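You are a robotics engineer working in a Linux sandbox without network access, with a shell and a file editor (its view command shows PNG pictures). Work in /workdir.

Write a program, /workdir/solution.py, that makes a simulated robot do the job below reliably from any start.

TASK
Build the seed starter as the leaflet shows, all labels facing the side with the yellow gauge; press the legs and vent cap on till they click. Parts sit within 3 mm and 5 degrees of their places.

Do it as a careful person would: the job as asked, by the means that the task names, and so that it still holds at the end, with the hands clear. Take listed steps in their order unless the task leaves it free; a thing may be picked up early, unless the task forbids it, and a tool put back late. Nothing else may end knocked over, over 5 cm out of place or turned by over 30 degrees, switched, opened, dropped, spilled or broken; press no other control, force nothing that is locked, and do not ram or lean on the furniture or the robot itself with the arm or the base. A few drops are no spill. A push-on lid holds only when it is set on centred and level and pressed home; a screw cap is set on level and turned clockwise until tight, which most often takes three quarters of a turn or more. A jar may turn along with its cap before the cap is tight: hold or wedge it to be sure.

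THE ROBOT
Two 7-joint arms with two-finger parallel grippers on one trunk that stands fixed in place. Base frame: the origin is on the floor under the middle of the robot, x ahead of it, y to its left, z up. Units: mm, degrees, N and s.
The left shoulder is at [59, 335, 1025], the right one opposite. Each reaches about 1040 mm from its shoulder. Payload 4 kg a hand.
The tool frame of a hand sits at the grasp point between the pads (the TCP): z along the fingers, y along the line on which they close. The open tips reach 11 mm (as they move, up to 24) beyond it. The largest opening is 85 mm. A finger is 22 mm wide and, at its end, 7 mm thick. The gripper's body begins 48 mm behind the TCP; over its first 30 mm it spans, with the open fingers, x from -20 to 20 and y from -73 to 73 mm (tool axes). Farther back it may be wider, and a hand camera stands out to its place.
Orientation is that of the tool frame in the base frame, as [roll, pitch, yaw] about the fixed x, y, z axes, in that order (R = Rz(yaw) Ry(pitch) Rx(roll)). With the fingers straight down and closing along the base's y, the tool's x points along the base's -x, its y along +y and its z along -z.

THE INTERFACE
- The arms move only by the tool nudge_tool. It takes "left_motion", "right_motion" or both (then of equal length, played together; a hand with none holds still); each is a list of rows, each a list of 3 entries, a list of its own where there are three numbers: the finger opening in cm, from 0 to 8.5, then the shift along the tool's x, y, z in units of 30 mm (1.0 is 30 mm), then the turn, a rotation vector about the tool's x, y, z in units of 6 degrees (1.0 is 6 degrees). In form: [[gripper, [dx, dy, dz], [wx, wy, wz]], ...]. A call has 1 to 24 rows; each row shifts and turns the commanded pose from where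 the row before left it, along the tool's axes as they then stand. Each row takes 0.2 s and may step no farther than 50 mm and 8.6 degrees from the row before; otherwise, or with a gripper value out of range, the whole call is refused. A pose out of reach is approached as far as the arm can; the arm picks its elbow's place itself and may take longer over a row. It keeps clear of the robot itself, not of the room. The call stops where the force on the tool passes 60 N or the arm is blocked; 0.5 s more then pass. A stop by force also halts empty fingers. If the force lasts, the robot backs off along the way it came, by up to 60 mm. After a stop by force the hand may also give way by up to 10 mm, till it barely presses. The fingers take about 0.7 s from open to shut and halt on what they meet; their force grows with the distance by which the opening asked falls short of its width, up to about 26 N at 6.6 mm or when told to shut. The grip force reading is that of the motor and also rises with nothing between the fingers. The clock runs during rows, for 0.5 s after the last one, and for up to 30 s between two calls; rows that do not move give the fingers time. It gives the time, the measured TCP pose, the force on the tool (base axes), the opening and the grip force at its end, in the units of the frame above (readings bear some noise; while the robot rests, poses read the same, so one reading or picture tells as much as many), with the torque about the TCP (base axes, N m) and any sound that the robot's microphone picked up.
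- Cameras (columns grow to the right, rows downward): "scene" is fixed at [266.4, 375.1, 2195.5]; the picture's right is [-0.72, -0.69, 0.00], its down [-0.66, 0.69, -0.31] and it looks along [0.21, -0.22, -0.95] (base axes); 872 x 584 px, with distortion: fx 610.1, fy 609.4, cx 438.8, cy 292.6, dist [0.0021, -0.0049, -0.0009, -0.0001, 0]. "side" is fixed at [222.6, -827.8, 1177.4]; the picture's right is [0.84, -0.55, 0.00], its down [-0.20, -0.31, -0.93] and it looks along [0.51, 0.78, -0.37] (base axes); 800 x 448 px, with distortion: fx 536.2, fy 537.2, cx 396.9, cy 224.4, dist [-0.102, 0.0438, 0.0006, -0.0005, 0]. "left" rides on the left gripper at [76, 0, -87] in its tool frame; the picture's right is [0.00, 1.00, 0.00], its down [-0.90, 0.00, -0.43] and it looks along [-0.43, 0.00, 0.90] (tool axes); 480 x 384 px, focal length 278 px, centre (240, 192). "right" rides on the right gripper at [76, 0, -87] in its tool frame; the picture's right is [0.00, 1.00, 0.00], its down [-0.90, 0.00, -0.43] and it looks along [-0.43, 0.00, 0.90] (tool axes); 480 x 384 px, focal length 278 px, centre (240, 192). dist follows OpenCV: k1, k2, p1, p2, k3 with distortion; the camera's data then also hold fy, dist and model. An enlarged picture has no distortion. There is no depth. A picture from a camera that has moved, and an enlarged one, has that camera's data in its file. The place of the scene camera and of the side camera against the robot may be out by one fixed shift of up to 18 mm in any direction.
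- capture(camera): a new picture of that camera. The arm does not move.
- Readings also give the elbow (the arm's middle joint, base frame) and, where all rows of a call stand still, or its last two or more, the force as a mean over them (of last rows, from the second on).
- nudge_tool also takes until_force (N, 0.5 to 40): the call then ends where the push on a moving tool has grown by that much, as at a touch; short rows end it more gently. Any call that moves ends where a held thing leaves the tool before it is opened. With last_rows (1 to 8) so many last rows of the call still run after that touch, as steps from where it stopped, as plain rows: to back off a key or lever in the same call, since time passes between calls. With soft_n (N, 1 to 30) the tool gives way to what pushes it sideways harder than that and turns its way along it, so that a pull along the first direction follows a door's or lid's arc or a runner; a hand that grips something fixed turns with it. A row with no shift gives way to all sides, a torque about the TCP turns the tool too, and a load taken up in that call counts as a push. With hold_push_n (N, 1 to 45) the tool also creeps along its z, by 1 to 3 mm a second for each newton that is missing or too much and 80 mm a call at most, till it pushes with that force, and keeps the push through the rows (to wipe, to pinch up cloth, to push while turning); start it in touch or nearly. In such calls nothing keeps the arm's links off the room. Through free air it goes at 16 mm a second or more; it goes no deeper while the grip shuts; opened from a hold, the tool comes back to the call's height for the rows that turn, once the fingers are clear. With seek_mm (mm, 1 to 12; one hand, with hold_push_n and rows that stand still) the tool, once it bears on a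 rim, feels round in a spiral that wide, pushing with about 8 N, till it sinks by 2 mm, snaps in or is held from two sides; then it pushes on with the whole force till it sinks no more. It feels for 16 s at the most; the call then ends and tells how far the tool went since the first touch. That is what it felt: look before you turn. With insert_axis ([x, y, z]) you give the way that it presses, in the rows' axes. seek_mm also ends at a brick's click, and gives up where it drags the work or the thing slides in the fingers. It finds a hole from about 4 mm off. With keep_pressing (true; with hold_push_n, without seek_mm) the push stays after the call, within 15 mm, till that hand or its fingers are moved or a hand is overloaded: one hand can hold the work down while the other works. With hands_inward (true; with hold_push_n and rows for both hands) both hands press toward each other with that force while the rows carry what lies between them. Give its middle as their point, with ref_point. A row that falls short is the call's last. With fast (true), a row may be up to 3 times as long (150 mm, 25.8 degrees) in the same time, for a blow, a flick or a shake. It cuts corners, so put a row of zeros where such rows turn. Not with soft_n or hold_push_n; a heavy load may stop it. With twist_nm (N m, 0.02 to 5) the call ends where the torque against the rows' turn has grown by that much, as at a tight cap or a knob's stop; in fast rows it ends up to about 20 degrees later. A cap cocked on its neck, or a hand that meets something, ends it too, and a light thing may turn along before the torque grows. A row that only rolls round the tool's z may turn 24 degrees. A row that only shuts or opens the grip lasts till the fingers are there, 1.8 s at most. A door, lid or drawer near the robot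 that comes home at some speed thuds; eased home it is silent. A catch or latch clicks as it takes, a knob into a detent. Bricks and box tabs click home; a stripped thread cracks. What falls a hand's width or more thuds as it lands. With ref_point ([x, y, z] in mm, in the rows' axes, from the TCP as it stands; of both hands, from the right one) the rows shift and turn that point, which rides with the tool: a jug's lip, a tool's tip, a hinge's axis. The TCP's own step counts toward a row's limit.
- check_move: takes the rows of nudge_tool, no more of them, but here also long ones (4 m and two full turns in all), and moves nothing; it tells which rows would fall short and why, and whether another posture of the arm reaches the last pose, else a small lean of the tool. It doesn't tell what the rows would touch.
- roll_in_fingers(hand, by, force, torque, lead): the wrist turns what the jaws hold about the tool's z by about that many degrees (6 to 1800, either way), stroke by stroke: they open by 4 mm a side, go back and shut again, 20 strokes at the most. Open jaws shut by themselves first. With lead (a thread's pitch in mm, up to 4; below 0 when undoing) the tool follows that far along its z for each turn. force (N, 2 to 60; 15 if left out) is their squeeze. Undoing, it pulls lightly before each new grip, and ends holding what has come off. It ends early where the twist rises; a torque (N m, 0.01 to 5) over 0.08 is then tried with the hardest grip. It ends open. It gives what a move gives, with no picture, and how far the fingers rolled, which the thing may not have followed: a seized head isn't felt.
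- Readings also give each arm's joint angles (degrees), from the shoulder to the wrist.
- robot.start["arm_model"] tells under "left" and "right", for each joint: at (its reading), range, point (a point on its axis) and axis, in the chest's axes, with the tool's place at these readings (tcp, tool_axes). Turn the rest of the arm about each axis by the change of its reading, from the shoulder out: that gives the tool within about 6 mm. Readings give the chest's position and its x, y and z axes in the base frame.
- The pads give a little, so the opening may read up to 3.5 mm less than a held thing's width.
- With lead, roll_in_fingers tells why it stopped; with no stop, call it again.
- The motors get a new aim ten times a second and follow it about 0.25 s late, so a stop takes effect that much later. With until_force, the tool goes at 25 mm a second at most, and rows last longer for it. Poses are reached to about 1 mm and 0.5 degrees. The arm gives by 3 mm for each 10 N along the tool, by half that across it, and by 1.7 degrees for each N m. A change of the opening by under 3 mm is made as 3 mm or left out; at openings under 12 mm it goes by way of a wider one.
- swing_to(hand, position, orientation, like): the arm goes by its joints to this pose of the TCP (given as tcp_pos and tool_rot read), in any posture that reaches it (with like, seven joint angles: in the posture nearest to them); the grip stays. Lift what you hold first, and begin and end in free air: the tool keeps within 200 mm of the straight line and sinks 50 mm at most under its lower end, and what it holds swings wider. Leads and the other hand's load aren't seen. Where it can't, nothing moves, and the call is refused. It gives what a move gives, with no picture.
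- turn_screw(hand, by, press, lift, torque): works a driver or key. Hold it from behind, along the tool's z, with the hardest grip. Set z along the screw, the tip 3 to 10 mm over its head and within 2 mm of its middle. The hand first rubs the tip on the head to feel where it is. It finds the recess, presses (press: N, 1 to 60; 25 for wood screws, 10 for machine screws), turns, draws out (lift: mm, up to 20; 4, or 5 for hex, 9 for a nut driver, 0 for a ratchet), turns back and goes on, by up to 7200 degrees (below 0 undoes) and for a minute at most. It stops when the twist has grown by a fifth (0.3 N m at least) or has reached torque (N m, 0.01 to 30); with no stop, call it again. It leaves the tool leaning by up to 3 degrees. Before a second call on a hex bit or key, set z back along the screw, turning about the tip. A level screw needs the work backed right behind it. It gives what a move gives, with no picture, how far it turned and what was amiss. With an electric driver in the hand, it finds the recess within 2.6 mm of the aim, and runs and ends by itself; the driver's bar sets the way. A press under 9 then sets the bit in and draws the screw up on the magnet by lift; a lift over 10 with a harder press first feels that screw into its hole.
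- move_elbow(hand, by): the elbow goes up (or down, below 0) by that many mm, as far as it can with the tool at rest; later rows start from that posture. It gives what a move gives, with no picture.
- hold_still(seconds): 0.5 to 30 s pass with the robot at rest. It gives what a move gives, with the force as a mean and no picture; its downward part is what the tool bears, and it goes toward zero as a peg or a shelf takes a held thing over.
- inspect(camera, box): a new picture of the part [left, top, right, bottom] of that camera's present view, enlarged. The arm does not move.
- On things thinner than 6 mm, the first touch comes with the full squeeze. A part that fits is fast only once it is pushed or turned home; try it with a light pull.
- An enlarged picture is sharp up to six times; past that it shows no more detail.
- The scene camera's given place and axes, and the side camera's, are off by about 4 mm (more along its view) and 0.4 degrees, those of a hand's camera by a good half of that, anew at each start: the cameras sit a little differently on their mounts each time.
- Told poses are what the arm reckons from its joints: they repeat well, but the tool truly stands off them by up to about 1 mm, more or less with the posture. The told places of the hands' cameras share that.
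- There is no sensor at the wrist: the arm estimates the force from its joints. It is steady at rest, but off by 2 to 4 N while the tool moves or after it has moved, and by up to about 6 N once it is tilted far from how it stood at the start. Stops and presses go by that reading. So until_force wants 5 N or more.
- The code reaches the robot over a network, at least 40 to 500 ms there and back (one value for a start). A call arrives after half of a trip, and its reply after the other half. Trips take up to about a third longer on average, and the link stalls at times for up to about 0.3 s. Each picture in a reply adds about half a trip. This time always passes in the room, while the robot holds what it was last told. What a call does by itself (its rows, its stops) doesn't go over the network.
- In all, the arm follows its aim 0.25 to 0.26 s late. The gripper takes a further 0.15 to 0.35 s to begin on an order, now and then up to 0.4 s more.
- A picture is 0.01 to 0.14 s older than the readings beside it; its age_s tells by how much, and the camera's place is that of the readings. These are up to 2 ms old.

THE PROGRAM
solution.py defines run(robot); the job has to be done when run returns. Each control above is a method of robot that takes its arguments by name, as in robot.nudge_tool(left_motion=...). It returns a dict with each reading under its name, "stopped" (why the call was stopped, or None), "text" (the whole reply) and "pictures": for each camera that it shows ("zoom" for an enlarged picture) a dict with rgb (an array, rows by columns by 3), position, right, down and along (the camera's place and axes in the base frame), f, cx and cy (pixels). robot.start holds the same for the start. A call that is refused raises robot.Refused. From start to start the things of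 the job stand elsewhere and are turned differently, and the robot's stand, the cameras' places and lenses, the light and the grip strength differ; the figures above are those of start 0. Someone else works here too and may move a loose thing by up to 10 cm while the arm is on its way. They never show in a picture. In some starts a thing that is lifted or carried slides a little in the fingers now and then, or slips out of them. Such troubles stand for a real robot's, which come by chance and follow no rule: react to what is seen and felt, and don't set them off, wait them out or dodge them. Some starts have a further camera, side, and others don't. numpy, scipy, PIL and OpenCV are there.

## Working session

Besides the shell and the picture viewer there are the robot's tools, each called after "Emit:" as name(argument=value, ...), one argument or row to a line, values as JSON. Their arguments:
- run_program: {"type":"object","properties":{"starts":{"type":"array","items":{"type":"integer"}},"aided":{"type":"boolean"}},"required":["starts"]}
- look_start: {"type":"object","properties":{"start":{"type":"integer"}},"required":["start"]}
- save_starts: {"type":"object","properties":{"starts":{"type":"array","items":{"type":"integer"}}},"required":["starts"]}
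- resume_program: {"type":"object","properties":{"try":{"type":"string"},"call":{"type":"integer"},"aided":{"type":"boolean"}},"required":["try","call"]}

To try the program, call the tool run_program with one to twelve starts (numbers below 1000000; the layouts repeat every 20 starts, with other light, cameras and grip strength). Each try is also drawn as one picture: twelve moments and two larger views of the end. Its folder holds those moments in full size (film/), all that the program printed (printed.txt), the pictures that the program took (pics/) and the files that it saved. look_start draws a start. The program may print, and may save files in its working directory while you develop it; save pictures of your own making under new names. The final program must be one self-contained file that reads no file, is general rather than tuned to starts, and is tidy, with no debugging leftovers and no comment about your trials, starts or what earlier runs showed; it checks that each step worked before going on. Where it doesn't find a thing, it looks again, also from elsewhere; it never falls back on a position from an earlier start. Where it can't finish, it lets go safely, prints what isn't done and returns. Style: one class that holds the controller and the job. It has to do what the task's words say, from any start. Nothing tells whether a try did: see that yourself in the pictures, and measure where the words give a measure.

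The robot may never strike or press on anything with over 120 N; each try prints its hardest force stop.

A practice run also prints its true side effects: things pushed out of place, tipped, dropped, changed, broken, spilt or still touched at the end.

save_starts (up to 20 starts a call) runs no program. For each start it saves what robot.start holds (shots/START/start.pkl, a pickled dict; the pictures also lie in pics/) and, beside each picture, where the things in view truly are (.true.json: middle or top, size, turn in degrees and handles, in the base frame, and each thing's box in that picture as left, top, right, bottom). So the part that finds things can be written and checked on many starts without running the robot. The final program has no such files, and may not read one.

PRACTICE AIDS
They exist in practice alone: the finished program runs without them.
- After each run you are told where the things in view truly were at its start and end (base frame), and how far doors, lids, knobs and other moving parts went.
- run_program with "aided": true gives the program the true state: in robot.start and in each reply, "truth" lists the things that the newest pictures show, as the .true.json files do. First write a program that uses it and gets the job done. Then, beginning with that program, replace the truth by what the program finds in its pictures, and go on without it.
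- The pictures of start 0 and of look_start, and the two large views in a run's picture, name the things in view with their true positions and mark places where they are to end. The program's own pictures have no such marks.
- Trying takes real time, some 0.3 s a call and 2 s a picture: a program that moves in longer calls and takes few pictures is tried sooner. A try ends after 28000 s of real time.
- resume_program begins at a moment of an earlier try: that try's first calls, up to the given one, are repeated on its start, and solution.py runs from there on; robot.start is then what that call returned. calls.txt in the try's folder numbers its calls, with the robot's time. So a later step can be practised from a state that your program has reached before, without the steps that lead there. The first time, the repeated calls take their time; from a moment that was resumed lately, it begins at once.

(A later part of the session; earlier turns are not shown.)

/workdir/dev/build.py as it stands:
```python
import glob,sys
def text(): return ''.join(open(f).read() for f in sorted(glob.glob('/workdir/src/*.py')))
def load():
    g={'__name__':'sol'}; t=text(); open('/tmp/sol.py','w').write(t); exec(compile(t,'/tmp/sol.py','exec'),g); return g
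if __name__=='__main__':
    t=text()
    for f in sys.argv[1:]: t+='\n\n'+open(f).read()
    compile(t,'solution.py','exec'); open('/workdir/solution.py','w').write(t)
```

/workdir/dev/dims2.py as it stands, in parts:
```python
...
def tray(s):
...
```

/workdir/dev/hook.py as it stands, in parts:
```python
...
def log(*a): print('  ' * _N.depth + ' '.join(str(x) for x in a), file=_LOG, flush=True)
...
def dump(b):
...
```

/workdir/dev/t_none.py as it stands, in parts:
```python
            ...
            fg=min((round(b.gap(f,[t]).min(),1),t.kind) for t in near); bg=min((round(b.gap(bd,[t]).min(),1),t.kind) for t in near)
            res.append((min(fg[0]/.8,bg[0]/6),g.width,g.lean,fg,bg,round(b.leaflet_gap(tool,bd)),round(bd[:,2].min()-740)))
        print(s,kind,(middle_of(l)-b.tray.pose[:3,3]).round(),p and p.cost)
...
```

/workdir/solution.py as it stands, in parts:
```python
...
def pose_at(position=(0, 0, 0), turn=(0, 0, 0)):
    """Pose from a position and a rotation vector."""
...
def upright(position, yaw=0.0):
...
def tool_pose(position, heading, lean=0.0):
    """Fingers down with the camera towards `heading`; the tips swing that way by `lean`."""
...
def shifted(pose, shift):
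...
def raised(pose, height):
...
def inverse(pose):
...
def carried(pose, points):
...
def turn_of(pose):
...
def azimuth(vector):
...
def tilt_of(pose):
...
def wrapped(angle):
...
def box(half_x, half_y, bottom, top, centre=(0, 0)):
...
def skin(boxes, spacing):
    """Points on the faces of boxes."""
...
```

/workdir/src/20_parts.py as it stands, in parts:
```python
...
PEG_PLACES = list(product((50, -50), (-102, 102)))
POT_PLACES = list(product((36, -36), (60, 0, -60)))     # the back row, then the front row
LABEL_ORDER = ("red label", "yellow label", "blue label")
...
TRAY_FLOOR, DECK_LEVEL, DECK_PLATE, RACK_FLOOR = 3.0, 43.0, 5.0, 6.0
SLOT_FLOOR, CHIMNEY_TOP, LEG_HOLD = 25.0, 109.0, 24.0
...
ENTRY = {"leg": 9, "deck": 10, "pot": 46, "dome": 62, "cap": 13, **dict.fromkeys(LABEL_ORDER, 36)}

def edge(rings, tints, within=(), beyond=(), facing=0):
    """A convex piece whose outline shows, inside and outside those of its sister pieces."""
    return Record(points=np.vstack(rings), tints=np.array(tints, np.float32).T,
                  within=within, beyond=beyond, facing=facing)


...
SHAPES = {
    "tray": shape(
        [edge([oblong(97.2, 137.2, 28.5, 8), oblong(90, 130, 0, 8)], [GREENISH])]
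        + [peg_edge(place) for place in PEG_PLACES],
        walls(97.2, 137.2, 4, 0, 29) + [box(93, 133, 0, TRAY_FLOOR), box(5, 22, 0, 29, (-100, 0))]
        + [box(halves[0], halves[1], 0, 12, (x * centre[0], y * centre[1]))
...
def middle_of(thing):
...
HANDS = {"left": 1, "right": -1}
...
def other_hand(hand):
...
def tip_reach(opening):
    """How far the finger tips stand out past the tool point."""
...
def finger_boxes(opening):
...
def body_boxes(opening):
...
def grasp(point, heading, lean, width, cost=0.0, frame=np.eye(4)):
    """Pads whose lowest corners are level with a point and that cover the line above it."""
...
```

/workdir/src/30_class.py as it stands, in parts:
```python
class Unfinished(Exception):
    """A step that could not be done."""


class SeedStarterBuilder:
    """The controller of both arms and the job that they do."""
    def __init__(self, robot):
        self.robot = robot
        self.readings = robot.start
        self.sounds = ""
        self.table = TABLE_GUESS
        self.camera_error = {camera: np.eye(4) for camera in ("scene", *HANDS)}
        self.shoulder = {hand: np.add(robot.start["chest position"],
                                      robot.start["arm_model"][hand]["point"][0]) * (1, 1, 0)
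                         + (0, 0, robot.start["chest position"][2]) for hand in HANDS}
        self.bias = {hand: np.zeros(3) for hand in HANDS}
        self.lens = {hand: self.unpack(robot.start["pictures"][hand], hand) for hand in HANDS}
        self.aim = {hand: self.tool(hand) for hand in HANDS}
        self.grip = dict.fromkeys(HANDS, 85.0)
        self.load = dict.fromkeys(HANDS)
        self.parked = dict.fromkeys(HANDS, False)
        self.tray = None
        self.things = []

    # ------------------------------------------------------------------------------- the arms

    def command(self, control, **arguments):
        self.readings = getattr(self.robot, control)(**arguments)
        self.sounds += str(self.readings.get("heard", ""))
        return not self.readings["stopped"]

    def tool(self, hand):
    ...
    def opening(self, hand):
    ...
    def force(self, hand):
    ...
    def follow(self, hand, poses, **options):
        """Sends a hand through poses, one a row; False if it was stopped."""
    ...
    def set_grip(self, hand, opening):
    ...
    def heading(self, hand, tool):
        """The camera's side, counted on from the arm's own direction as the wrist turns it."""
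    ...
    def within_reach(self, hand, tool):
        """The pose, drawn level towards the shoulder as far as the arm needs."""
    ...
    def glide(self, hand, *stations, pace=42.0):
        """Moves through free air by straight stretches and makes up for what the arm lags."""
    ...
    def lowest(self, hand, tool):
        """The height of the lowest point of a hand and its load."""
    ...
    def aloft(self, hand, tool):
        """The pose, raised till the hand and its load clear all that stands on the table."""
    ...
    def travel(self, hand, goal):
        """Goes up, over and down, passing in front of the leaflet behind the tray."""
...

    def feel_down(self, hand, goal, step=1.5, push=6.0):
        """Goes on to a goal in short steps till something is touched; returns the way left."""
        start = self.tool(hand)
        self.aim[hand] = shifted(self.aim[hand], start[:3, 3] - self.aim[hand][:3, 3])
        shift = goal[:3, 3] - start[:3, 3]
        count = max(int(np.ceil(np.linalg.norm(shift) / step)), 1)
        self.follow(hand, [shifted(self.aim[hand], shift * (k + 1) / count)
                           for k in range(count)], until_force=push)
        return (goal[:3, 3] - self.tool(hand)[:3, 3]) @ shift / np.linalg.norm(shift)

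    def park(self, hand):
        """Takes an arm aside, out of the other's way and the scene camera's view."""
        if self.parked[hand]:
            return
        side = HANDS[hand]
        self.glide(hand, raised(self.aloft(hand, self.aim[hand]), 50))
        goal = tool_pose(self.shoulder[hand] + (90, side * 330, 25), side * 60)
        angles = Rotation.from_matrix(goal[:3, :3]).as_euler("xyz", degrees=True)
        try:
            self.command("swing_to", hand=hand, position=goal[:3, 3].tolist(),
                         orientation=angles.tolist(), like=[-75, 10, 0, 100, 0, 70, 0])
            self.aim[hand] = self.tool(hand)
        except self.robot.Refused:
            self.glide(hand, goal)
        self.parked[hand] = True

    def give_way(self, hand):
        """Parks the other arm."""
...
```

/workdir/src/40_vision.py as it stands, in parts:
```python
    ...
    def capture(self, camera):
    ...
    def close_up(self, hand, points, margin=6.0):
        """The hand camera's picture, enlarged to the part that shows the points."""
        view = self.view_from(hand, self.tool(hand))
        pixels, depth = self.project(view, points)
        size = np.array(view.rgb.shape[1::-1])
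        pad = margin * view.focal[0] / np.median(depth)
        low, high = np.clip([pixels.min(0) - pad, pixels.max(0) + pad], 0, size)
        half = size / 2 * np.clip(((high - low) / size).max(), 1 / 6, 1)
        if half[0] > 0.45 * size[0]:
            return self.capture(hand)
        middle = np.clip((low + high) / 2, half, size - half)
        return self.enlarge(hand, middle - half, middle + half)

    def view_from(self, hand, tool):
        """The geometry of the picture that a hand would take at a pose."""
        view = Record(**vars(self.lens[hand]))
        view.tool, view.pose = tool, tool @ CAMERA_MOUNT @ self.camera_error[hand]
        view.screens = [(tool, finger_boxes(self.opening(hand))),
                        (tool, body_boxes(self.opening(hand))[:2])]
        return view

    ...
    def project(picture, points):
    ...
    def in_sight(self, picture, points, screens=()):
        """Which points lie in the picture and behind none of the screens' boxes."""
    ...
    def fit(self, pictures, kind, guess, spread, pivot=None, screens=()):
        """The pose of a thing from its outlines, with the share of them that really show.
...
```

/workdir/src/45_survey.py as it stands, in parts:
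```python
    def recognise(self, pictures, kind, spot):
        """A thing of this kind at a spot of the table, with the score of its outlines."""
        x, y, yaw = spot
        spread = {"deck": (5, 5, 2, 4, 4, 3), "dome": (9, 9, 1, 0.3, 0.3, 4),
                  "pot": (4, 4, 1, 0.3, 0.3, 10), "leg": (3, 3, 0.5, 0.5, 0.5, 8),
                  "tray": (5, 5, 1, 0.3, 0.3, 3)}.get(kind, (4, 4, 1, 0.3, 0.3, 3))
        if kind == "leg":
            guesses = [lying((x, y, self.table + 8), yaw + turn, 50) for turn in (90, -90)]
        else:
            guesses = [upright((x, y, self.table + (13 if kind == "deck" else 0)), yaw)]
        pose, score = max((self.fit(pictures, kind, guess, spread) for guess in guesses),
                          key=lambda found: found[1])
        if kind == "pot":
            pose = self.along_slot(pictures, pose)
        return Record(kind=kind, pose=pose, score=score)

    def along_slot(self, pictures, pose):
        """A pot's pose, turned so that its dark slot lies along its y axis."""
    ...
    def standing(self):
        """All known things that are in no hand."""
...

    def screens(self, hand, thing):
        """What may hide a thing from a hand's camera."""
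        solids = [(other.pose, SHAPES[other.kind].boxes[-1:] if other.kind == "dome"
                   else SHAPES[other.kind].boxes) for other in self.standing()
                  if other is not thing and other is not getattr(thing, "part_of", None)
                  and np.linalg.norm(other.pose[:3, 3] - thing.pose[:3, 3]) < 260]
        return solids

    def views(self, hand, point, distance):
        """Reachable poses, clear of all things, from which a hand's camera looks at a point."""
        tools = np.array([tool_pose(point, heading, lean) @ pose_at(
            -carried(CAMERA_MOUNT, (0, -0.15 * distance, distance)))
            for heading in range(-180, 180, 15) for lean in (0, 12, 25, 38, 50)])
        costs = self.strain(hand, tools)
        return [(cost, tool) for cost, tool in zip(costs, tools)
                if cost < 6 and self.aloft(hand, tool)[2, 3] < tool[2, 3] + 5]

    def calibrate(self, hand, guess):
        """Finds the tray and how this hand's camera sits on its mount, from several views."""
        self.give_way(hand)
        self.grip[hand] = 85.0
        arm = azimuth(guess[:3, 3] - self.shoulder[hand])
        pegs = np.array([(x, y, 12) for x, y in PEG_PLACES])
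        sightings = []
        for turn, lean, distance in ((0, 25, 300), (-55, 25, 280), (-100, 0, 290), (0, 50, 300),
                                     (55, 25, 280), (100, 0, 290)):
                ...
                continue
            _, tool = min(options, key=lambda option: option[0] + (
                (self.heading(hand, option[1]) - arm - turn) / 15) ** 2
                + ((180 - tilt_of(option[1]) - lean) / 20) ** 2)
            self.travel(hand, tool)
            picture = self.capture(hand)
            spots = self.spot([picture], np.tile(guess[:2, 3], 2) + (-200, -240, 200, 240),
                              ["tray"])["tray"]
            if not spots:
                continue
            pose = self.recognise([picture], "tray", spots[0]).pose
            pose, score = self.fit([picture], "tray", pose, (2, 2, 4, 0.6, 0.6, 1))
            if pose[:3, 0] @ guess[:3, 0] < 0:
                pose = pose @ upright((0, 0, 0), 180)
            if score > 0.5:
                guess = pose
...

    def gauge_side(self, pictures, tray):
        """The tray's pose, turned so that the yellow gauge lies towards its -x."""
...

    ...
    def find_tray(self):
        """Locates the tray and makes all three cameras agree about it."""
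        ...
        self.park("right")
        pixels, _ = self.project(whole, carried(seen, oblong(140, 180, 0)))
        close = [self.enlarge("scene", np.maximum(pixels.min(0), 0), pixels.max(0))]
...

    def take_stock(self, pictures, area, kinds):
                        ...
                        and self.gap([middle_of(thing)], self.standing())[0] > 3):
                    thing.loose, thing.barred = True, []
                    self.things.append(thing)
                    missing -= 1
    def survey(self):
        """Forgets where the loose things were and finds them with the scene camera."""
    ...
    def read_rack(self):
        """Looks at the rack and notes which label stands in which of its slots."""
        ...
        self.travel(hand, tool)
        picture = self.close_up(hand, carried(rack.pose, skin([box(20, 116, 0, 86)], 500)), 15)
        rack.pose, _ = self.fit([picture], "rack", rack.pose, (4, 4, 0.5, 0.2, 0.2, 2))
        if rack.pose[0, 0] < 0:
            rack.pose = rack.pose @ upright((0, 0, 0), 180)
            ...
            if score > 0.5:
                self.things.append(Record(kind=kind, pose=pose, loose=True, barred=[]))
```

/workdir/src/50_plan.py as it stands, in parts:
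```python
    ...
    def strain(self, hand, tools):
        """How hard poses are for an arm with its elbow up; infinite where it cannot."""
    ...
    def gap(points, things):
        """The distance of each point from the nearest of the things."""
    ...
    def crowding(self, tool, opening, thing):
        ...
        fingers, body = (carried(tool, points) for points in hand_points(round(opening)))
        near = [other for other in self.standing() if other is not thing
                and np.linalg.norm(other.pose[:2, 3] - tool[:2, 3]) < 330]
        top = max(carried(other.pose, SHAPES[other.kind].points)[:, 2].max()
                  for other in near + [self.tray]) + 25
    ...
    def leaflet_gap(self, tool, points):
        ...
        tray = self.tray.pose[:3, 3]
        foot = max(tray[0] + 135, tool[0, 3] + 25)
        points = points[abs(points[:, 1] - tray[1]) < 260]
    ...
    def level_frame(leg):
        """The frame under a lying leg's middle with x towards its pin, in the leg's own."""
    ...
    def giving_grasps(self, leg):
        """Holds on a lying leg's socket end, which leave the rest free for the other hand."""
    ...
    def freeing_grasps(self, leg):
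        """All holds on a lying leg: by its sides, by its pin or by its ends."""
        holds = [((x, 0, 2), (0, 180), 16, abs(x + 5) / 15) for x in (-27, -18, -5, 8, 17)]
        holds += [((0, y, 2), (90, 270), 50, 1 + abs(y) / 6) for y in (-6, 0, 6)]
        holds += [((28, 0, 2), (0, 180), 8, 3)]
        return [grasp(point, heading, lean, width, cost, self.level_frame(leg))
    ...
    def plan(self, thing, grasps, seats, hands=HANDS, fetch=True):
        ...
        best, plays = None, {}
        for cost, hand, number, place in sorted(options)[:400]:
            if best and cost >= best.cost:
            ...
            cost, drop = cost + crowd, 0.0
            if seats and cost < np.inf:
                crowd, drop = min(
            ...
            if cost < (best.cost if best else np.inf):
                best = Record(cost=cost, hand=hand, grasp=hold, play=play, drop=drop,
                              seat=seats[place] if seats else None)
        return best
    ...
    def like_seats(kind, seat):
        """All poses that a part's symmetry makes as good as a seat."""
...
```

View /workdir/pics/m.png

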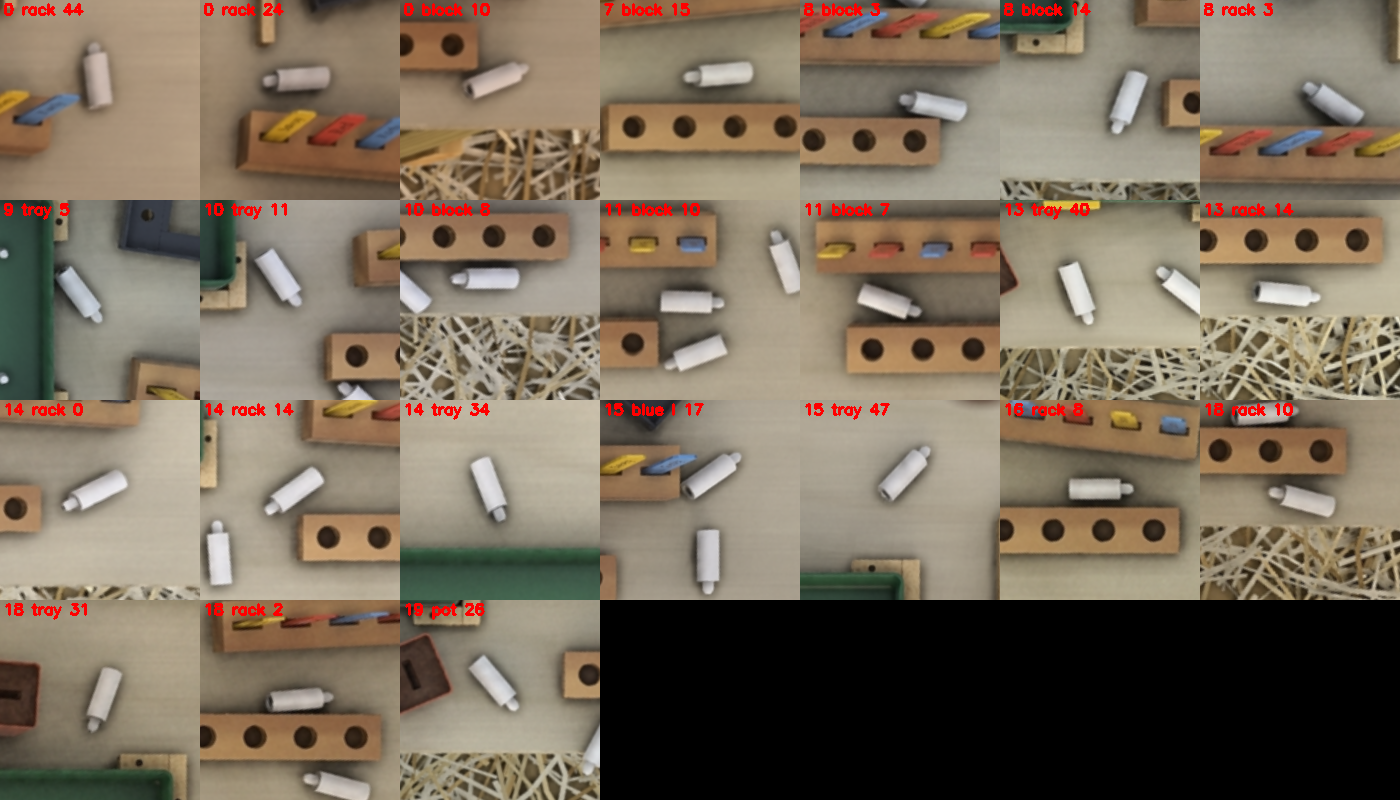

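```bash
cd /workdir && sed -i 's/round(b.leaflet_gap(tool,bd))/round(min(999,b.leaflet_gap(tool,bd)))/' dev/t_none.py && python dev/t_none.py 2>&1 | sed 's/np.float64//g'
```

```text
11 leg [-118. -250.    8.] None
     (50, 45, ((0.0), 'rack'), ((0.0), 'blue label'), 144, 22)
     (50, 45, ((0.0), 'block'), ((8.8), 'block'), 221, 22)
     (50, 45, ((0.0), 'block'), ((8.8), 'block'), 217, 22)
     (50, 45, ((0.0), 'block'), ((8.8), 'block'), 212, 22)
18 leg [157. -87.   8.] None
     (50, 10, ((18.8), 'tray'), ((11.2), 'tray'), 0, 36)
     (50, -15, ((18.4), 'tray'), ((9.9), 'tray'), 1, 35)
     (50, 10, ((16.0), 'tray'), ((9.7), 'tray'), 0, 36)
     (50, 20, ((17.9), 'tray'), ((8.7), 'tray'), 3, 33)
10 cap [ 22. 172.   8.] 4.615470615479799
     (38, 0, ((2.4), 'tray'), ((8.6), 'tray'), 73, 38)
     (38, 0, ((2.4), 'tray'), ((8.6), 'tray'), 73, 38)
     (38, 10, ((5.7), 'tray'), ((6.9), 'pot'), 66, 36)
     (38, 38, ((2.8), 'tray'), ((6.6), 'pot'), 53, 26)
```

View /workdir/pics/m.png

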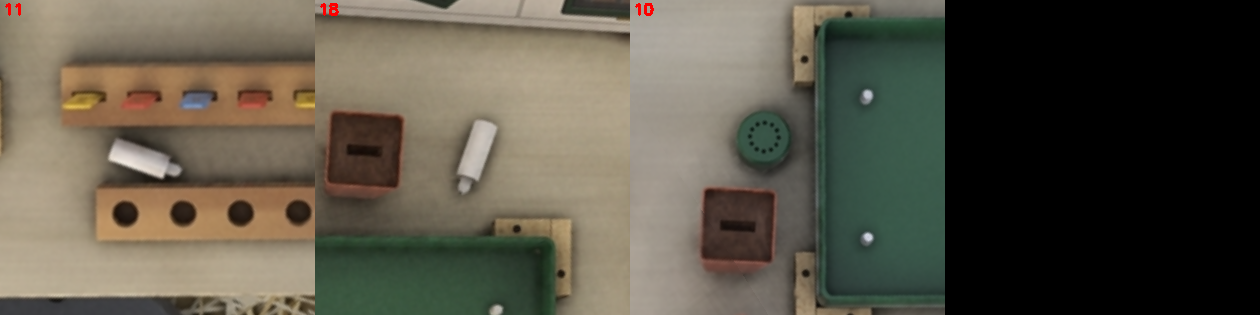

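```bash
cd /workdir && python - <<'E'
p='src/50_plan.py'; t=open(p).read()
t=t.replace("sorted(options)[:400]","sorted(options)").replace("tool[0, 3] + 25)","tool[0, 3] + 45)")
t=t.replace('''        holds += [((0, y, 2), (90, 270), 50, 1 + abs(y) / 6) for y in (-6, 0, 6)]
''','''        holds += [((0, y, 2), (90 + skew, 270 + skew), 50, 1 + abs(y) / 6 + abs(skew) / 4)
                  for y in (-6, 0, 6) for skew in (-22, -11, 0, 11, 22) if abs(y * skew) < 100]
''')
t=t.replace("if seats and cost < np.inf:","if seats and cost < (best.cost if best else np.inf):")
open(p,'w').write(t)
E
(python dev/t_plan.py 3 8 9 10 > /tmp/a.txt 2>&1 & python dev/t_plan.py 11 14 15 18 > /tmp/b.txt 2>&1; wait; cat /tmp/a.txt /tmp/b.txt)
```

```text
3 [665.  69.]; give R0.1/15 R0.6/0 R1.9/0 (R3.3/0p5>L2.3/20 w50) pot:NONE t3
8 [567.  71.]; give (NONE>L2.3/20 w50) R0.1/15 (NONE>L3.4/0 w16) (NONE>R9.1/-30 w8)  t8
9 [514.  17.]; give R0.2/15 R0.1/0 (NONE>L5.3/0 w16) L0.0/0  t5
10 [564.  18.]; give (NONE>L4.2/0 w50) L1.4/0p5 (NONE>L4.7/0p5 w50) R2.4/15  t7
11 [617.  70.]; give (NONE>R2.7/0 w50) R2.2/0p5 (NONE>L6.6/20 w50) R1.0/0  t8
14 [665. -79.]; give L1.0/-15 R2.4/15 (R3.6/15p5>R3.1/10 w50) (NONE>R3.1/20 w16)  t4
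15 [715.  72.]; give R0.0/0 L0.0/0 (NONE>R4.1/20 w16) (NONE>L5.2/45 w16)  t3
18 [565.  71.]; give L1.9/15 (L6.5/15p5>L3.1/0 w50) (NONE>R4.2/10 w50) (NONE>L3.7/10 w50)  t5
```

```bash
cd /workdir && python - <<'E'
p='src/30_class.py'; t=open(p).read()
t=t.replace('''class Unfinished(Exception):
    """A step that could not be done."""


''','')
t=t.replace('''        self.things = []

''','''        self.things = []
        self.vacant = []

    @staticmethod
    def require(success, what):
        if not success:
            raise RuntimeError(what)

''',1)
a=t.index('    def feel_down('); b=t.index('    def park(')
t=t[:a]+'''    def feel_down(self, hand, goal, step=1.5, push=6.0):
        """Goes down to a goal in short steps till something is touched; returns the way left."""
        self.aim[hand] = self.tool(hand)
        height = self.aim[hand][2, 3] - goal[2, 3]
        heights = np.linspace(height, 0, max(int(np.ceil(height / step)), 1) + 1)
        self.follow(hand, [raised(goal, each) for each in heights[1:]], until_force=push)
        return self.tool(hand)[2, 3] - goal[2, 3]

'''+t[b:]
open(p,'w').write(t)

p='src/45_survey.py'; t=open(p).read()
a=t.index('    def screens('); b=t.index('    def views(')
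t=t[:a]+'''    def screens(self, thing):
        """What may hide a thing from a camera; of the dome only the chimney does."""
        return [(other.pose, SHAPES[other.kind].boxes[-1 if other.kind == "dome" else 0:])
                for other in self.things
                if other is not thing and np.linalg.norm(other.pose - thing.pose) < 300]

'''+t[b:]
a=t.index('    def calibrate('); b=t.index('    def gauge_side(')
t=t[:a]+'''    def sight_tray(self, hand):
        """Pictures of the tray from several sides, each with the pegs and their pixels."""
        self.give_way(hand)
        self.grip[hand] = 85.0
        arm = azimuth(self.tray.pose[:3, 3] - self.shoulder[hand])
        pegs = np.array([(x, y, 12) for x, y in PEG_PLACES])
        sightings = []
        for turn, lean in ((0, 25), (-55, 25), (-100, 0), (55, 25), (100, 0)):
            guess = self.tray.pose
            options = self.views(hand, guess[:3, 3], 285)
            self.require(options, "reaching over the tray")
            _, tool = min(options, key=lambda option: option[0] + (
                (self.heading(hand, option[1]) - arm - turn) / 15) ** 2
                + ((180 - tilt_of(option[1]) - lean) / 20) ** 2)
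            self.travel(hand, tool)
            picture = self.capture(hand)
            spots = self.spot([picture], np.tile(guess[:2, 3], 2) + (-200, -240, 200, 240),
                              ["tray"])["tray"]
            if not spots:
                continue
            pose = self.recognise([picture], "tray", spots[0]).pose
            pose, score = self.fit([picture], "tray", pose, (2, 2, 5, 0.4, 0.4, 1))
            if pose[:3, 0] @ guess[:3, 0] < 0:
                pose = pose @ upright((0, 0, 0), 180)
            if score > 0.6:
                self.tray.pose = upright(pose[:3, 3], turn_of(pose)[2])
                seen = pegs[self.in_sight(picture, carried(pose, pegs))]
                sightings.append((picture, seen, self.project(picture, carried(pose, seen))[0]))
        self.require(len(sightings) > 2, "finding the tray")
        return sightings

    def touch_floor(self, hand, tool):
        """The table's height, as felt on the tray's floor with shut fingers."""
        self.grip[hand] = 0.0
        self.travel(hand, raised(tool, 16))
        self.require(self.feel_down(hand, raised(tool, -14), 1.0) > 1, "feeling the tray's floor")
        height = self.tool(hand)[2, 3] - tip_reach(0) - TRAY_FLOOR
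        self.glide(hand, self.aloft(hand, tool))
        return height

    def calibrate(self):
        """Finds the tray's pose and how each hand's camera sits on its mount."""
        def touch_pose(hand):
            point = carried(self.tray.pose, (-45, 50 * HANDS[hand], TRAY_FLOOR + tip_reach(0)))
            return tool_pose(point, 0)
        order = sorted(HANDS, key=lambda hand: -self.strain(hand, touch_pose(hand)))
        sightings = [each for hand in order for each in self.sight_tray(hand)]
        self.table = self.touch_floor(order[1], touch_pose(order[1]))

        def misses(values):
            self.tray.pose = upright((*values[:2], self.table), values[2])
            errors = values[3:].reshape(2, 2, 3)
            self.camera_error.update(zip(HANDS, (pose_at(*error) for error in errors)))
            found = [(errors / [[10], [1.25]]).ravel()]
            for picture, seen, pixels in sightings:
                picture.pose = picture.told @ self.camera_error[picture.camera]
                found.append((self.project(picture, carried(self.tray.pose, seen))[0]
                              - pixels).ravel())
            return np.concatenate(found)
        first = np.r_[self.tray.pose[:2, 3], turn_of(self.tray.pose)[2], np.zeros(12)]
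        misses(least_squares(misses, first, loss="soft_l1", f_scale=0.5).x)

'''+t[b:]
a=t.index('        if not spots:\n            raise Unfinished'); b=t.index('        pixels, _ = self.project(whole, carried(seen')
t=t[:a]+'''        self.require(spots, "finding the tray")
        seen = upright((*spots[0][:2], self.table), wrapped(2 * spots[0][2]) / 2)
        self.tray = Record(kind="tray", pose=seen, loose=False)
        self.things = [self.tray]
        self.calibrate()
        for hand in HANDS:
            self.park(hand)
'''+t[b:]
t=t.replace('''(4, 4, 0.5, 0.2, 0.2, 2))
        if rack.pose''','''(5, 7, 0.5, 0.2, 0.2, 2))
        if rack.pose''').replace("box(20, 116, 0, 86)","box(18, 111, 0, 86)")
open(p,'w').write(t)

p='src/50_plan.py'; t=open(p).read()
t=t.replace('''                best = Record(cost=cost, hand=hand, grasp=hold, play=play, drop=drop,
                              seat=seats[place] if seats else None)''','''                best = Record(cost=cost, hand=hand, grasp=hold, play=play, drop=drop,
                              seat=seats[place] if seats else None, taker=None, aside=False)''')
t+='''
    def plan_hand_over(self, leg, seats):
        """One hand lifts a lying leg, the other takes it over upright and seats it."""
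        taking = [grasp((0, 0, LEG_HOLD), 0, lean, 16) for lean in (0, 10, 20, 30, 38)]
        plans = []
        for giver in HANDS:
            plan = self.plan(leg, self.giving_grasps(leg), None, [giver])
            taker = plan and self.plan(leg, taking, seats, [other_hand(giver)], fetch=False)
            if taker:
                plan.taker, plan.cost = taker, plan.cost + 2 * taker.cost
                plans.append(plan)
        return min(plans, key=lambda plan: plan.cost, default=None)

    def plan_aside(self, thing, seats):
        """A way to move a thing to a clear place from where it can be taken better."""
        if thing.kind == "leg" and tilt_of(thing.pose) > 45:
            floor = self.tray.pose @ pose_at((-15, 0, TRAY_FLOOR))
            places = [floor @ upright((0, 0, 0), yaw) @ inverse(self.level_frame(thing))
                      for yaw in range(0, 360, 30)]
            grasps = self.freeing_grasps(thing)
        else:
            outline = skin(SHAPES[thing.kind].boxes, 15)
            others = [other for other in self.standing() if other is not thing]
            places = [upright((*spot, self.table), yaw)
                      for spot in self.vacant for yaw in (0, 45, 90, 135)]
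            places = [place for place in places
                      if self.gap(carried(place, outline), others).min() > 15]
            grasps = self.grasps(thing)
        ghosts = [Record(kind=thing.kind, pose=place, barred=[], original=thing)
                  for place in places]
        onward = [(self.plan_direct(ghost, seats), ghost.pose) for ghost in ghosts]
        onward = [(plan.cost, place) for plan, place in onward if plan]
        if not onward:
            return None
        least = min(cost for cost, _ in onward)
        plan = self.plan(thing, grasps, [place for cost, place in onward if cost < least + 1.5])
        if plan:
            plan.aside, plan.cost = True, plan.cost + least + 2
        return plan

    def plan_direct(self, thing, seats):
        if thing.kind == "leg" and tilt_of(thing.pose) > 45:
            return self.plan_hand_over(thing, seats)
        return self.plan(thing, self.grasps(thing), seats)

    def route(self, things, seats):
        """The best first move to bring one of the things to one of the seats, with that thing."""
        plans = []
        for planner in (self.plan_direct, self.plan_aside):
            plans += [(plan, thing) for thing in things for plan in [planner(thing, seats)] if plan]
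            if any(plan.cost < 6 for plan, _ in plans):
                break
        return min(plans, key=lambda each: each[0].cost, default=(None, None))
'''
t=t.replace('''        near = [other for other in self.standing() if other is not thing
                and np.linalg.norm(other.pose[:2, 3] - tool[:2, 3]) < 330]''','''        near = [other for other in self.standing()
                if other is not getattr(thing, "original", thing) and other.kind != "peg"
                and np.linalg.norm(other.pose[:2, 3] - tool[:2, 3]) < 330]''').replace(' and other.kind != "peg"','')
open(p,'w').write(t)
E
cat > src/60_skills.py <<'E'

    # ------------------------------------------------------------------------- looking closely

    def viewpoint(self, hand, tool, thing):
        """A clear pose over a tool pose from which the hand's camera sees most of a thing."""
        load = self.load[hand]
        options = []
        for rise, ahead, aside in product((0, 60), (0, -35, 35, -70), (0, -35, 35)):
            shift = carried(upright((0, 0, 0), self.heading(hand, tool)), (ahead, aside, 0))
            pose = self.within_reach(hand, raised(self.aloft(hand, shifted(tool, shift)), rise))
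            if load:
                load.thing.pose = pose @ load.hold
            view = self.view_from(hand, pose, self.grip[hand])
            points = carried(thing.pose, SHAPES[thing.kind].points)
            seen = self.in_sight(view, points[::2], self.screens(thing)).mean()
            options.append((np.hypot(ahead, aside) / 600 + rise / 1000 - seen
                            + min(self.strain(hand, pose), 20) / 40, len(options), pose))
        return min(options)[2]

    def refit(self, picture, thing, spread, pivot=None):
        """Corrects a thing's pose by a picture; False if it does not show there."""
        pose, score = self.fit([picture], thing.kind, thing.pose, spread, pivot,
                               self.screens(thing))
        if score > CONVINCING.get(thing.kind, 0.55):
            thing.pose = pose
        return thing.pose is pose

    def look_at(self, hand, thing, spread, pivot=None):
        points = carried(thing.pose, SHAPES[thing.kind].points)
        return self.refit(self.close_up(hand, points, 2.5 * max(spread[:3]) + 3), thing, spread,
                          pivot)

    def confirm(self, hand, thing):
        """Makes sure of a loose thing's place and of its neighbours' before the hand goes down."""
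        picture = self.close_up(hand, carried(thing.pose, SHAPES[thing.kind].points), 55)
        for other in self.standing():
            if other.loose and other is not thing and not other.exact and self.gap(
                    carried(thing.pose, SHAPES[thing.kind].points), [other]).min() < 60:
                other.exact = self.refit(picture, other, spread_of(other.kind))
        thing.exact = self.refit(picture, thing, spread_of(thing.kind))
        if thing.exact and thing.kind == "pot":
            thing.pose = self.along_slot([picture], thing.pose)
        return thing.exact

    def check_load(self, hand):
        """Measures how the load really sits in the fingers."""
        load = self.load[hand]
        self.require(self.holds(hand), f"keeping hold of the {load.thing.kind}")
        for spread in ((2, 0.3, 2, 0.5, 4, 1), (6, 0.3, 6, 0.5, 12, 2)):
            load.thing.pose = self.tool(hand) @ load.hold
            if self.look_at(hand, load.thing, spread, self.tool(hand) @ load.pivot):
                load.hold = inverse(self.tool(hand)) @ load.thing.pose
                return
        self.require(load.width > 6, f"seeing the {load.thing.kind} in the fingers")

    # ------------------------------------------------------------------------- handling things

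    def holds(self, hand):
        return self.load[hand] and -5 < self.opening(hand) - self.load[hand].width < 4

    def take_hold(self, hand, thing, hold):
        """Shuts the fingers on a thing; they centre it between them."""
        self.set_grip(hand, 0)
        slip = (inverse(self.tool(hand)) @ thing.pose @ hold.tool)[:3, 3] * (1, 0, 1)
        place = pose_at(slip) @ inverse(hold.tool)
        self.load[hand] = Record(thing=thing, hold=place, pivot=place @ hold.pivot,
                                 width=hold.width)
        self.require(self.holds(hand), f"gripping the {thing.kind}")

    def let_go(self, hand, play=6):
        load = self.load[hand]
        self.set_grip(hand, max(load.width + play, 12))
        load.thing.pose = self.tool(hand) @ load.hold
        self.load[hand] = None

    def rise(self, hand):
        self.aim[hand] = self.tool(hand)
        return self.glide(hand, self.aloft(hand, self.aim[hand]), pace=30)

    def pick(self, thing, plan, seats):
        """Lifts a thing after a close look at it; returns the plan as that look leaves it."""
        self.give_way(plan.hand)
        self.grip[plan.hand] = 85.0
        self.travel(plan.hand, self.viewpoint(plan.hand, thing.pose @ plan.grasp.tool, thing))
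        self.require(self.confirm(plan.hand, thing), f"finding the {thing.kind} at its place")
        plan, _ = self.route([thing], seats)
        self.require(plan, f"finding a grasp on the {thing.kind}")
        hand, tool = plan.hand, thing.pose @ plan.grasp.tool
        self.give_way(hand)
        self.require(self.travel(hand, self.aloft(hand, tool)), f"reaching the {thing.kind}")
        self.set_grip(hand, max(plan.grasp.width + plan.play, 12))
        top = carried(thing.pose, SHAPES[thing.kind].points)[:, 2].max()
        above = max(top - self.lowest(hand, tool), 0) + 12
        clear = self.glide(hand, raised(tool, above), pace=30)
        if not clear or self.feel_down(hand, tool, step=4) > 3:
            thing.barred.append(tool)
            raise RuntimeError(f"getting the fingers round the {thing.kind}")
        self.take_hold(hand, thing, plan.grasp)
        if thing.kind in ("pot", "dome"):
            self.vacant.append(thing.pose[:2, 3])
        self.require(self.rise(hand) and self.holds(hand), f"lifting the {thing.kind}")
        return plan

    def hand_over(self, giver, plan):
        """Holds a leg out over the tray, pin up, for the other hand to take."""
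        taker, load = plan.hand, self.load[giver]
        side = HANDS[giver]
        point = np.minimum(self.tray.pose[:3, 3], (640, np.inf, np.inf))
        lean = np.sign(load.hold[0, 2]) * (45 + plan.grasp.lean / 2)
        tool = raised(self.aloft(giver, tool_pose(point, -90 * side * np.sign(lean), lean)), 10)
        self.require(self.travel(giver, tool), "carrying the leg")
        self.check_load(giver)
        leg = self.tool(giver) @ load.hold
        towards = inverse(leg)[:3, :3] @ -tool[:3, 2]
        load.thing.pose = leg @ upright((0, 0, 0), azimuth(towards))
        load.hold = inverse(self.tool(giver)) @ load.thing.pose
        goal = load.thing.pose @ plan.grasp.tool
        self.grip[taker] = 40.0
        self.require(self.travel(taker, goal @ pose_at((0, 0, -60))) and self.glide(
            taker, goal, pace=12) and self.holds(giver), "reaching for the leg")
        self.take_hold(taker, load.thing, plan.grasp)
        self.let_go(giver, 16)
        self.glide(giver, tool @ pose_at((0, 0, -80)), pace=25)
        self.park(giver)

    def lower_load(self, plan, base):
        """Brings the load down on its seat, aiming anew each time that it catches on something."""
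        hand, load = plan.hand, self.load[plan.hand]
        kind = load.thing.kind
        for nudge in ((0, 0), (0, 0), (1.2, 0), (-1.2, 0), (0, 1.2), (0, -1.2)):
            seat, goal = plan.seat, plan.seat @ inverse(load.hold)
            view = self.viewpoint(hand, goal, base) if base else self.aloft(hand, goal)
            self.require(self.travel(hand, view), f"carrying the {kind}")
            self.check_load(hand)
            if base:
                before = base.pose
                self.look_at(hand, base, (1.5, 1.5, 0.3, 0.2, 0.2, 1))
                top = carried(inverse(before), raised(seat, ENTRY[kind])[:3, 3])
                seat = shifted(seat, (carried(base.pose, top) - carried(before, top)) * (1, 1, 0))
                base.pose = before
            goal = shifted(seat, (*nudge, plan.drop)) @ inverse(load.hold)
            entry = 5 if plan.aside else ENTRY[kind] - plan.drop
            self.require(self.glide(hand, self.aloft(hand, goal), raised(goal, entry + 7), pace=30),
                         f"bringing the {kind} down")
            beyond = 0 if plan.drop or plan.aside else 5
            short = self.feel_down(hand, raised(goal, -beyond), 2.5 if entry > 20 else 1.2) - beyond
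            self.require(self.holds(hand), f"keeping hold of the {kind}")
            if short < CLICK_TRAVEL.get(kind, 0) + 3:
                return
            self.rise(hand)
        raise RuntimeError(f"fitting the {kind} in")

    def press(self, hand):
        """Pushes the load straight down till it clicks; the arm gives most along the tool."""
        tool = self.aim[hand] = self.tool(hand)
        way = np.array([0, 0, -1.0]) - 0.6 * tool[2, 2] * tool[:3, 2]
        self.sounds = ""
        self.follow(hand, [shifted(tool, way / -way[2] * depth) for depth in range(1, 25)],
                    until_force=27)
        return bool(self.sounds)

    def check_seat(self, hand, thing, seat):
        """Whether a thing that was let go stands on its seat; notes its pose either way."""
        thing.pose = seat
        self.grip[hand] = 85.0
        self.travel(hand, self.viewpoint(hand, self.aim[hand], thing))
        self.require(self.look_at(hand, thing, (2, 2, 1.5, 2, 2, 2)),
                     f"seeing the {thing.kind} on its seat")
        miss = inverse(seat) @ thing.pose
        return (np.linalg.norm(middle_of(thing) - carried(seat, (0, 0, SHAPES[thing.kind].height / 2))) < 3
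                and np.linalg.norm(turn_of(miss)[:2 + bool(SHAPES[thing.kind].turns)]) < 4.5)

    # --------------------------------------------------------------------------------- the job

    def loose(self, kind):
        return [thing for thing in self.things if thing.kind == kind and thing.loose]

    def search(self, kind):
        if kind in LABEL_ORDER:
            self.read_rack()
        else:
            self.survey()

    def recover(self):
        for hand in HANDS:
            if self.load[hand]:
                self.let_go(hand)
            self.rise(hand)

    def install(self, kind, base, offset):
        """Brings a part of this kind to its seat on a base and returns it."""
        seat = base.pose @ pose_at(offset)
        seats = self.like_seats(kind, seat)
        trouble = "finding a part"
        for _ in range(4):
            try:
                plan, thing = self.route(self.loose(kind), seats)
                self.require(plan, f"finding a {kind} that can be taken")
                plan = self.pick(thing, plan, seats)
                if plan.taker:
                    self.hand_over(plan.hand, plan.taker)
                    plan = plan.taker
                self.lower_load(plan, base if kind in AIMED and not plan.aside else None)
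                clicked = plan.aside or kind not in CLICK_TRAVEL or self.press(plan.hand)
                self.let_go(plan.hand)
                thing.barred = []
                self.rise(plan.hand)
                if not plan.aside and self.check_seat(plan.hand, thing, seat) and clicked:
                    thing.pose, thing.loose = seat, False
                    return thing
            except (RuntimeError, self.robot.Refused) as error:
                trouble = error
                self.recover()
                self.search(kind)
        raise RuntimeError(trouble)

    def build(self):
        self.find_tray()
        self.survey()
        self.read_rack()
        pegs = [Record(kind="peg", pose=self.tray.pose @ pose_at((*place, 0)), loose=False)
                for place in PEG_PLACES]
        self.things += pegs
        for peg in pegs:
            self.install("leg", peg, (0, 0, TRAY_FLOOR))
        deck = self.install("deck", self.tray, (0, 0, DECK_LEVEL))
        pots = [self.install("pot", deck, (*place, TRAY_FLOOR - DECK_LEVEL))
                for place in POT_PLACES]
        for pot, kind in zip(pots, 2 * LABEL_ORDER):
            self.install(kind, pot, (0, 0, SLOT_FLOOR))
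        dome = self.install("dome", deck, (0, 0, DECK_PLATE))
        self.install("cap", dome, (0, 0, CAP_LEVEL))
        for hand in HANDS:
            self.park(hand)


def run(robot):
    SeedStarterBuilder(robot).build()
E
python - <<'E'
p='/workdir/src/20_parts.py'; t=open(p).read()
t=t.replace('''

def edge(rings''','''CAP_LEVEL = 96.0
CLICK_TRAVEL = {"leg": 3.0, "cap": 4.0}
AIMED = ("leg", "cap", *LABEL_ORDER)
CONVINCING = {"dome": 0.3, "rack": 0.4, "pot": 0.45}


def spread_of(kind):
    """How far a first sighting may be out, in three shifts and three turns."""
    if kind in LABEL_ORDER:
        return 2, 2, 0.5, 1.5, 2, 2
    return {"deck": (5, 5, 2, 4, 4, 3), "dome": (10, 10, 0.7, 0.2, 0.2, 4),
            "pot": (5, 5, 0.7, 0.3, 0.3, 8),
            "leg": (4, 4, 0.5, 0.5, 0.5, 8)}.get(kind, (5, 5, 0.7, 0.3, 0.3, 3))


def edge(rings''',1)
open(p,'w').write(t)
p='/workdir/src/45_survey.py'; t=open(p).read()
a=t.index('        spread = {"deck"'); b=t.index('        if kind == "leg":\n            guesses')
t=t[:a]+t[b:]
t=t.replace("guess, spread) for guess in guesses),","guess, spread_of(kind)) for guess in guesses),")
t=t.replace("        return Record(kind=kind, pose=pose, score=score)","        return Record(kind=kind, pose=pose, score=score, loose=True, exact=False, barred=[])")
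t=t.replace("                    thing.loose, thing.barred = True, []\n","")
t=t.replace("Record(kind=kind, pose=pose, loose=True, barred=[])","Record(kind=kind, pose=pose, loose=True, exact=True, barred=[])")
open(p,'w').write(t)
p='/workdir/src/40_vision.py'; t=open(p).read()
t=t.replace("view = self.view_from(hand, self.tool(hand))","view = self.view_from(hand, self.tool(hand), self.opening(hand))")
t=t.replace("def view_from(self, hand, tool):","def view_from(self, hand, tool, opening):")
t=t.replace('''        view.screens = [(tool, finger_boxes(self.opening(hand))),
                        (tool, body_boxes(self.opening(hand))[:2])]
        return view''','''        view.screens = [(tool, finger_boxes(opening)), (tool, body_boxes(opening)[:2])]
        return view''')
open(p,'w').write(t)
p='/workdir/src/60_skills.py'; t=open(p).read()
t=t.replace("view = self.view_from(hand, pose, self.grip[hand])","view = self.view_from(hand, pose, load.width if load else 85)")
open(p,'w').write(t)
E
sed -i 's/for _n in .*split(): _wrap(_n)/for _n in "find_tray touch_floor survey sweep read_rack install pick hand_over lower_load press check_seat feel_down check_load recover".split(): _wrap(_n)/' dev/hook.py
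cat >> dev/hook.py <<'E'
_req = _B.require
def _req2(ok, what):
    if not ok: log('FAIL', what)
    _req(ok, what)
_B.require = staticmethod(_req2)
_inst = _B.install
def _inst2(self, *a):
    pickle.dump({k: v for k, v in vars(self).items() if k not in ('robot', 'readings', 'lens')}, open('state%d.pkl' % _N.calls, 'wb'))
    return _inst(self, *a)
_B.install = _inst2
_fd = _B.feel_down
def _fd2(self, hand, goal, *a, **k):
    m0 = self.tool(hand); r = _fd(self, hand, goal, *a, **k); m = self.tool(hand)
    log('  miss before', (m0 - goal)[:2, 3], 'after', (m - goal)[:2, 3], 'rot', turn_of(m @ inverse(goal)), 'F', self.force(hand), 'w', self.opening(hand))
    return r
_B.feel_down = _fd2
_pr = _B.press
def _pr2(self, hand, *a):
    m0 = self.tool(hand); r = _pr(self, hand, *a); m = self.tool(hand)
    log('  pressed', (m - m0)[:3, 3], 'rot', turn_of(m @ inverse(m0)), 'F', self.force(hand), 'w', self.opening(hand)); return r
_B.press = _pr2
_th = _B.take_hold
def _th2(self, hand, *a):
    try: _th(self, hand, *a)
    finally: log('  held w', self.opening(hand), 'F', self.force(hand))
_B.take_hold = _th2
import traceback
_run = run
def run(robot):
    try: _run(robot)
    except Exception: log(traceback.format_exc()); print(traceback.format_exc()[-300:])
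    log('calls', _N.calls)
E
python dev/build.py dev/hook.py && python -m pyflakes solution.py 2>/dev/null | head; python dev/t_plan.py 6
```

```text
6 [616.  69.]; give R1.1/0 R0.0/0 L0.1/15 (R6.5/0p5>R2.1/0 w50)  t3
```

```bash
cd /workdir && python - <<'E'
p='/workdir/src/60_skills.py'; t=open(p).read()
t=t.replace('''        if score > CONVINCING.get(thing.kind, 0.55):
            thing.pose = pose
        return thing.pose is pose
''','''        if score < CONVINCING.get(thing.kind, 0.55):
            return False
        thing.pose = pose
        return True
''')
open(p,'w').write(t)
E
python dev/build.py dev/hook.py
```

```text
(no output)
```

Emit:
run_program(
  starts=[6],
)

```text
start 6: the program ran to its end; ended at 682 s after 358 calls; force stops 0; side effects: starter pot1 on the floor; picture: runs/012_start6/film.png
truly, at the start (base frame, mm): pot deck middle [692.0, -242.0, 760.0], turned -90.0 degrees; sown pot middle [482.0, 594.0, 770.0], turned 158.0 degrees; sown pot middle [449.0, 463.0, 770.0], turned 79.0 degrees; sown pot middle [437.0, 282.0, 770.0], turned -25.0 degrees; sown pot middle [523.0, 316.0, 770.0], turned -46.0 degrees; sown pot middle [558.0, 470.0, 770.0], turned 107.0 degrees; sown pot middle [451.0, 184.0, 770.0], turned 145.0 degrees; red pot label middle [546.0, -217.0, 786.0], turned -90.0 degrees; yellow pot label middle [546.0, -103.0, 786.0], turned -90.0 degrees; blue pot label middle [546.0, -179.0, 786.0], turned -90.0 degrees; red pot label middle [546.0, -141.0, 786.0], turned -90.0 degrees; yellow pot label middle [546.0, -255.0, 786.0], turned -90.0 degrees; blue pot label middle [547.0, -293.0, 786.0], turned -90.0 degrees; humidity dome middle [762.0, 440.0, 794.0], turned -59.0 degrees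; deck leg middle [684.0, -442.0, 748.0], turned 122.0 degrees; deck leg middle [427.0, -152.0, 748.0], turned -98.0 degrees
truly, at the end (base frame, mm): pot deck middle [616.0, 69.0, 791.0], turned -90.0 degrees; sown pot middle [580.0, 129.0, 774.0], turned 90.0 degrees; sown pot middle [490.0, 310.0, 22.0], turned -169.0 degrees; sown pot middle [652.0, 69.0, 774.0], turned -90.0 degrees; sown pot middle [580.0, 69.0, 774.0], turned -91.0 degrees; sown pot middle [653.0, 129.0, 774.0], turned 90.0 degrees; sown pot middle [652.0, 9.0, 774.0], turned 90.0 degrees; red pot label middle [546.0, -217.0, 786.0], turned -90.0 degrees; yellow pot label middle [546.0, -103.0, 786.0], turned -90.0 degrees; blue pot label middle [546.0, -179.0, 786.0], turned -90.0 degrees; red pot label middle [546.0, -141.0, 786.0], turned -90.0 degrees; yellow pot label middle [546.0, -255.0, 786.0], turned -90.0 degrees; blue pot label middle [547.0, -293.0, 786.0], turned -90.0 degrees; humidity dome middle [762.0, 440.0, 794.0], turned -59.0 degrees; deck leg middle [666.0, -33.0, 769.0], turned -1.0 degrees; deck leg middle [566.0, -33.0, 769.0], turned 29.0 degrees
^^^^^^^^^
  File "solution.py", line 1486, in _inst2
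    return _inst(self, *a)
  File "solution.py", line 1438, in g
    try: r = f(self, *a, **k)
             ~^^^^^^^^^^^^^^^
  File "solution.py", line 1392, in install
    raise RuntimeError(trouble)
RuntimeError: finding a pot that can be taken
```

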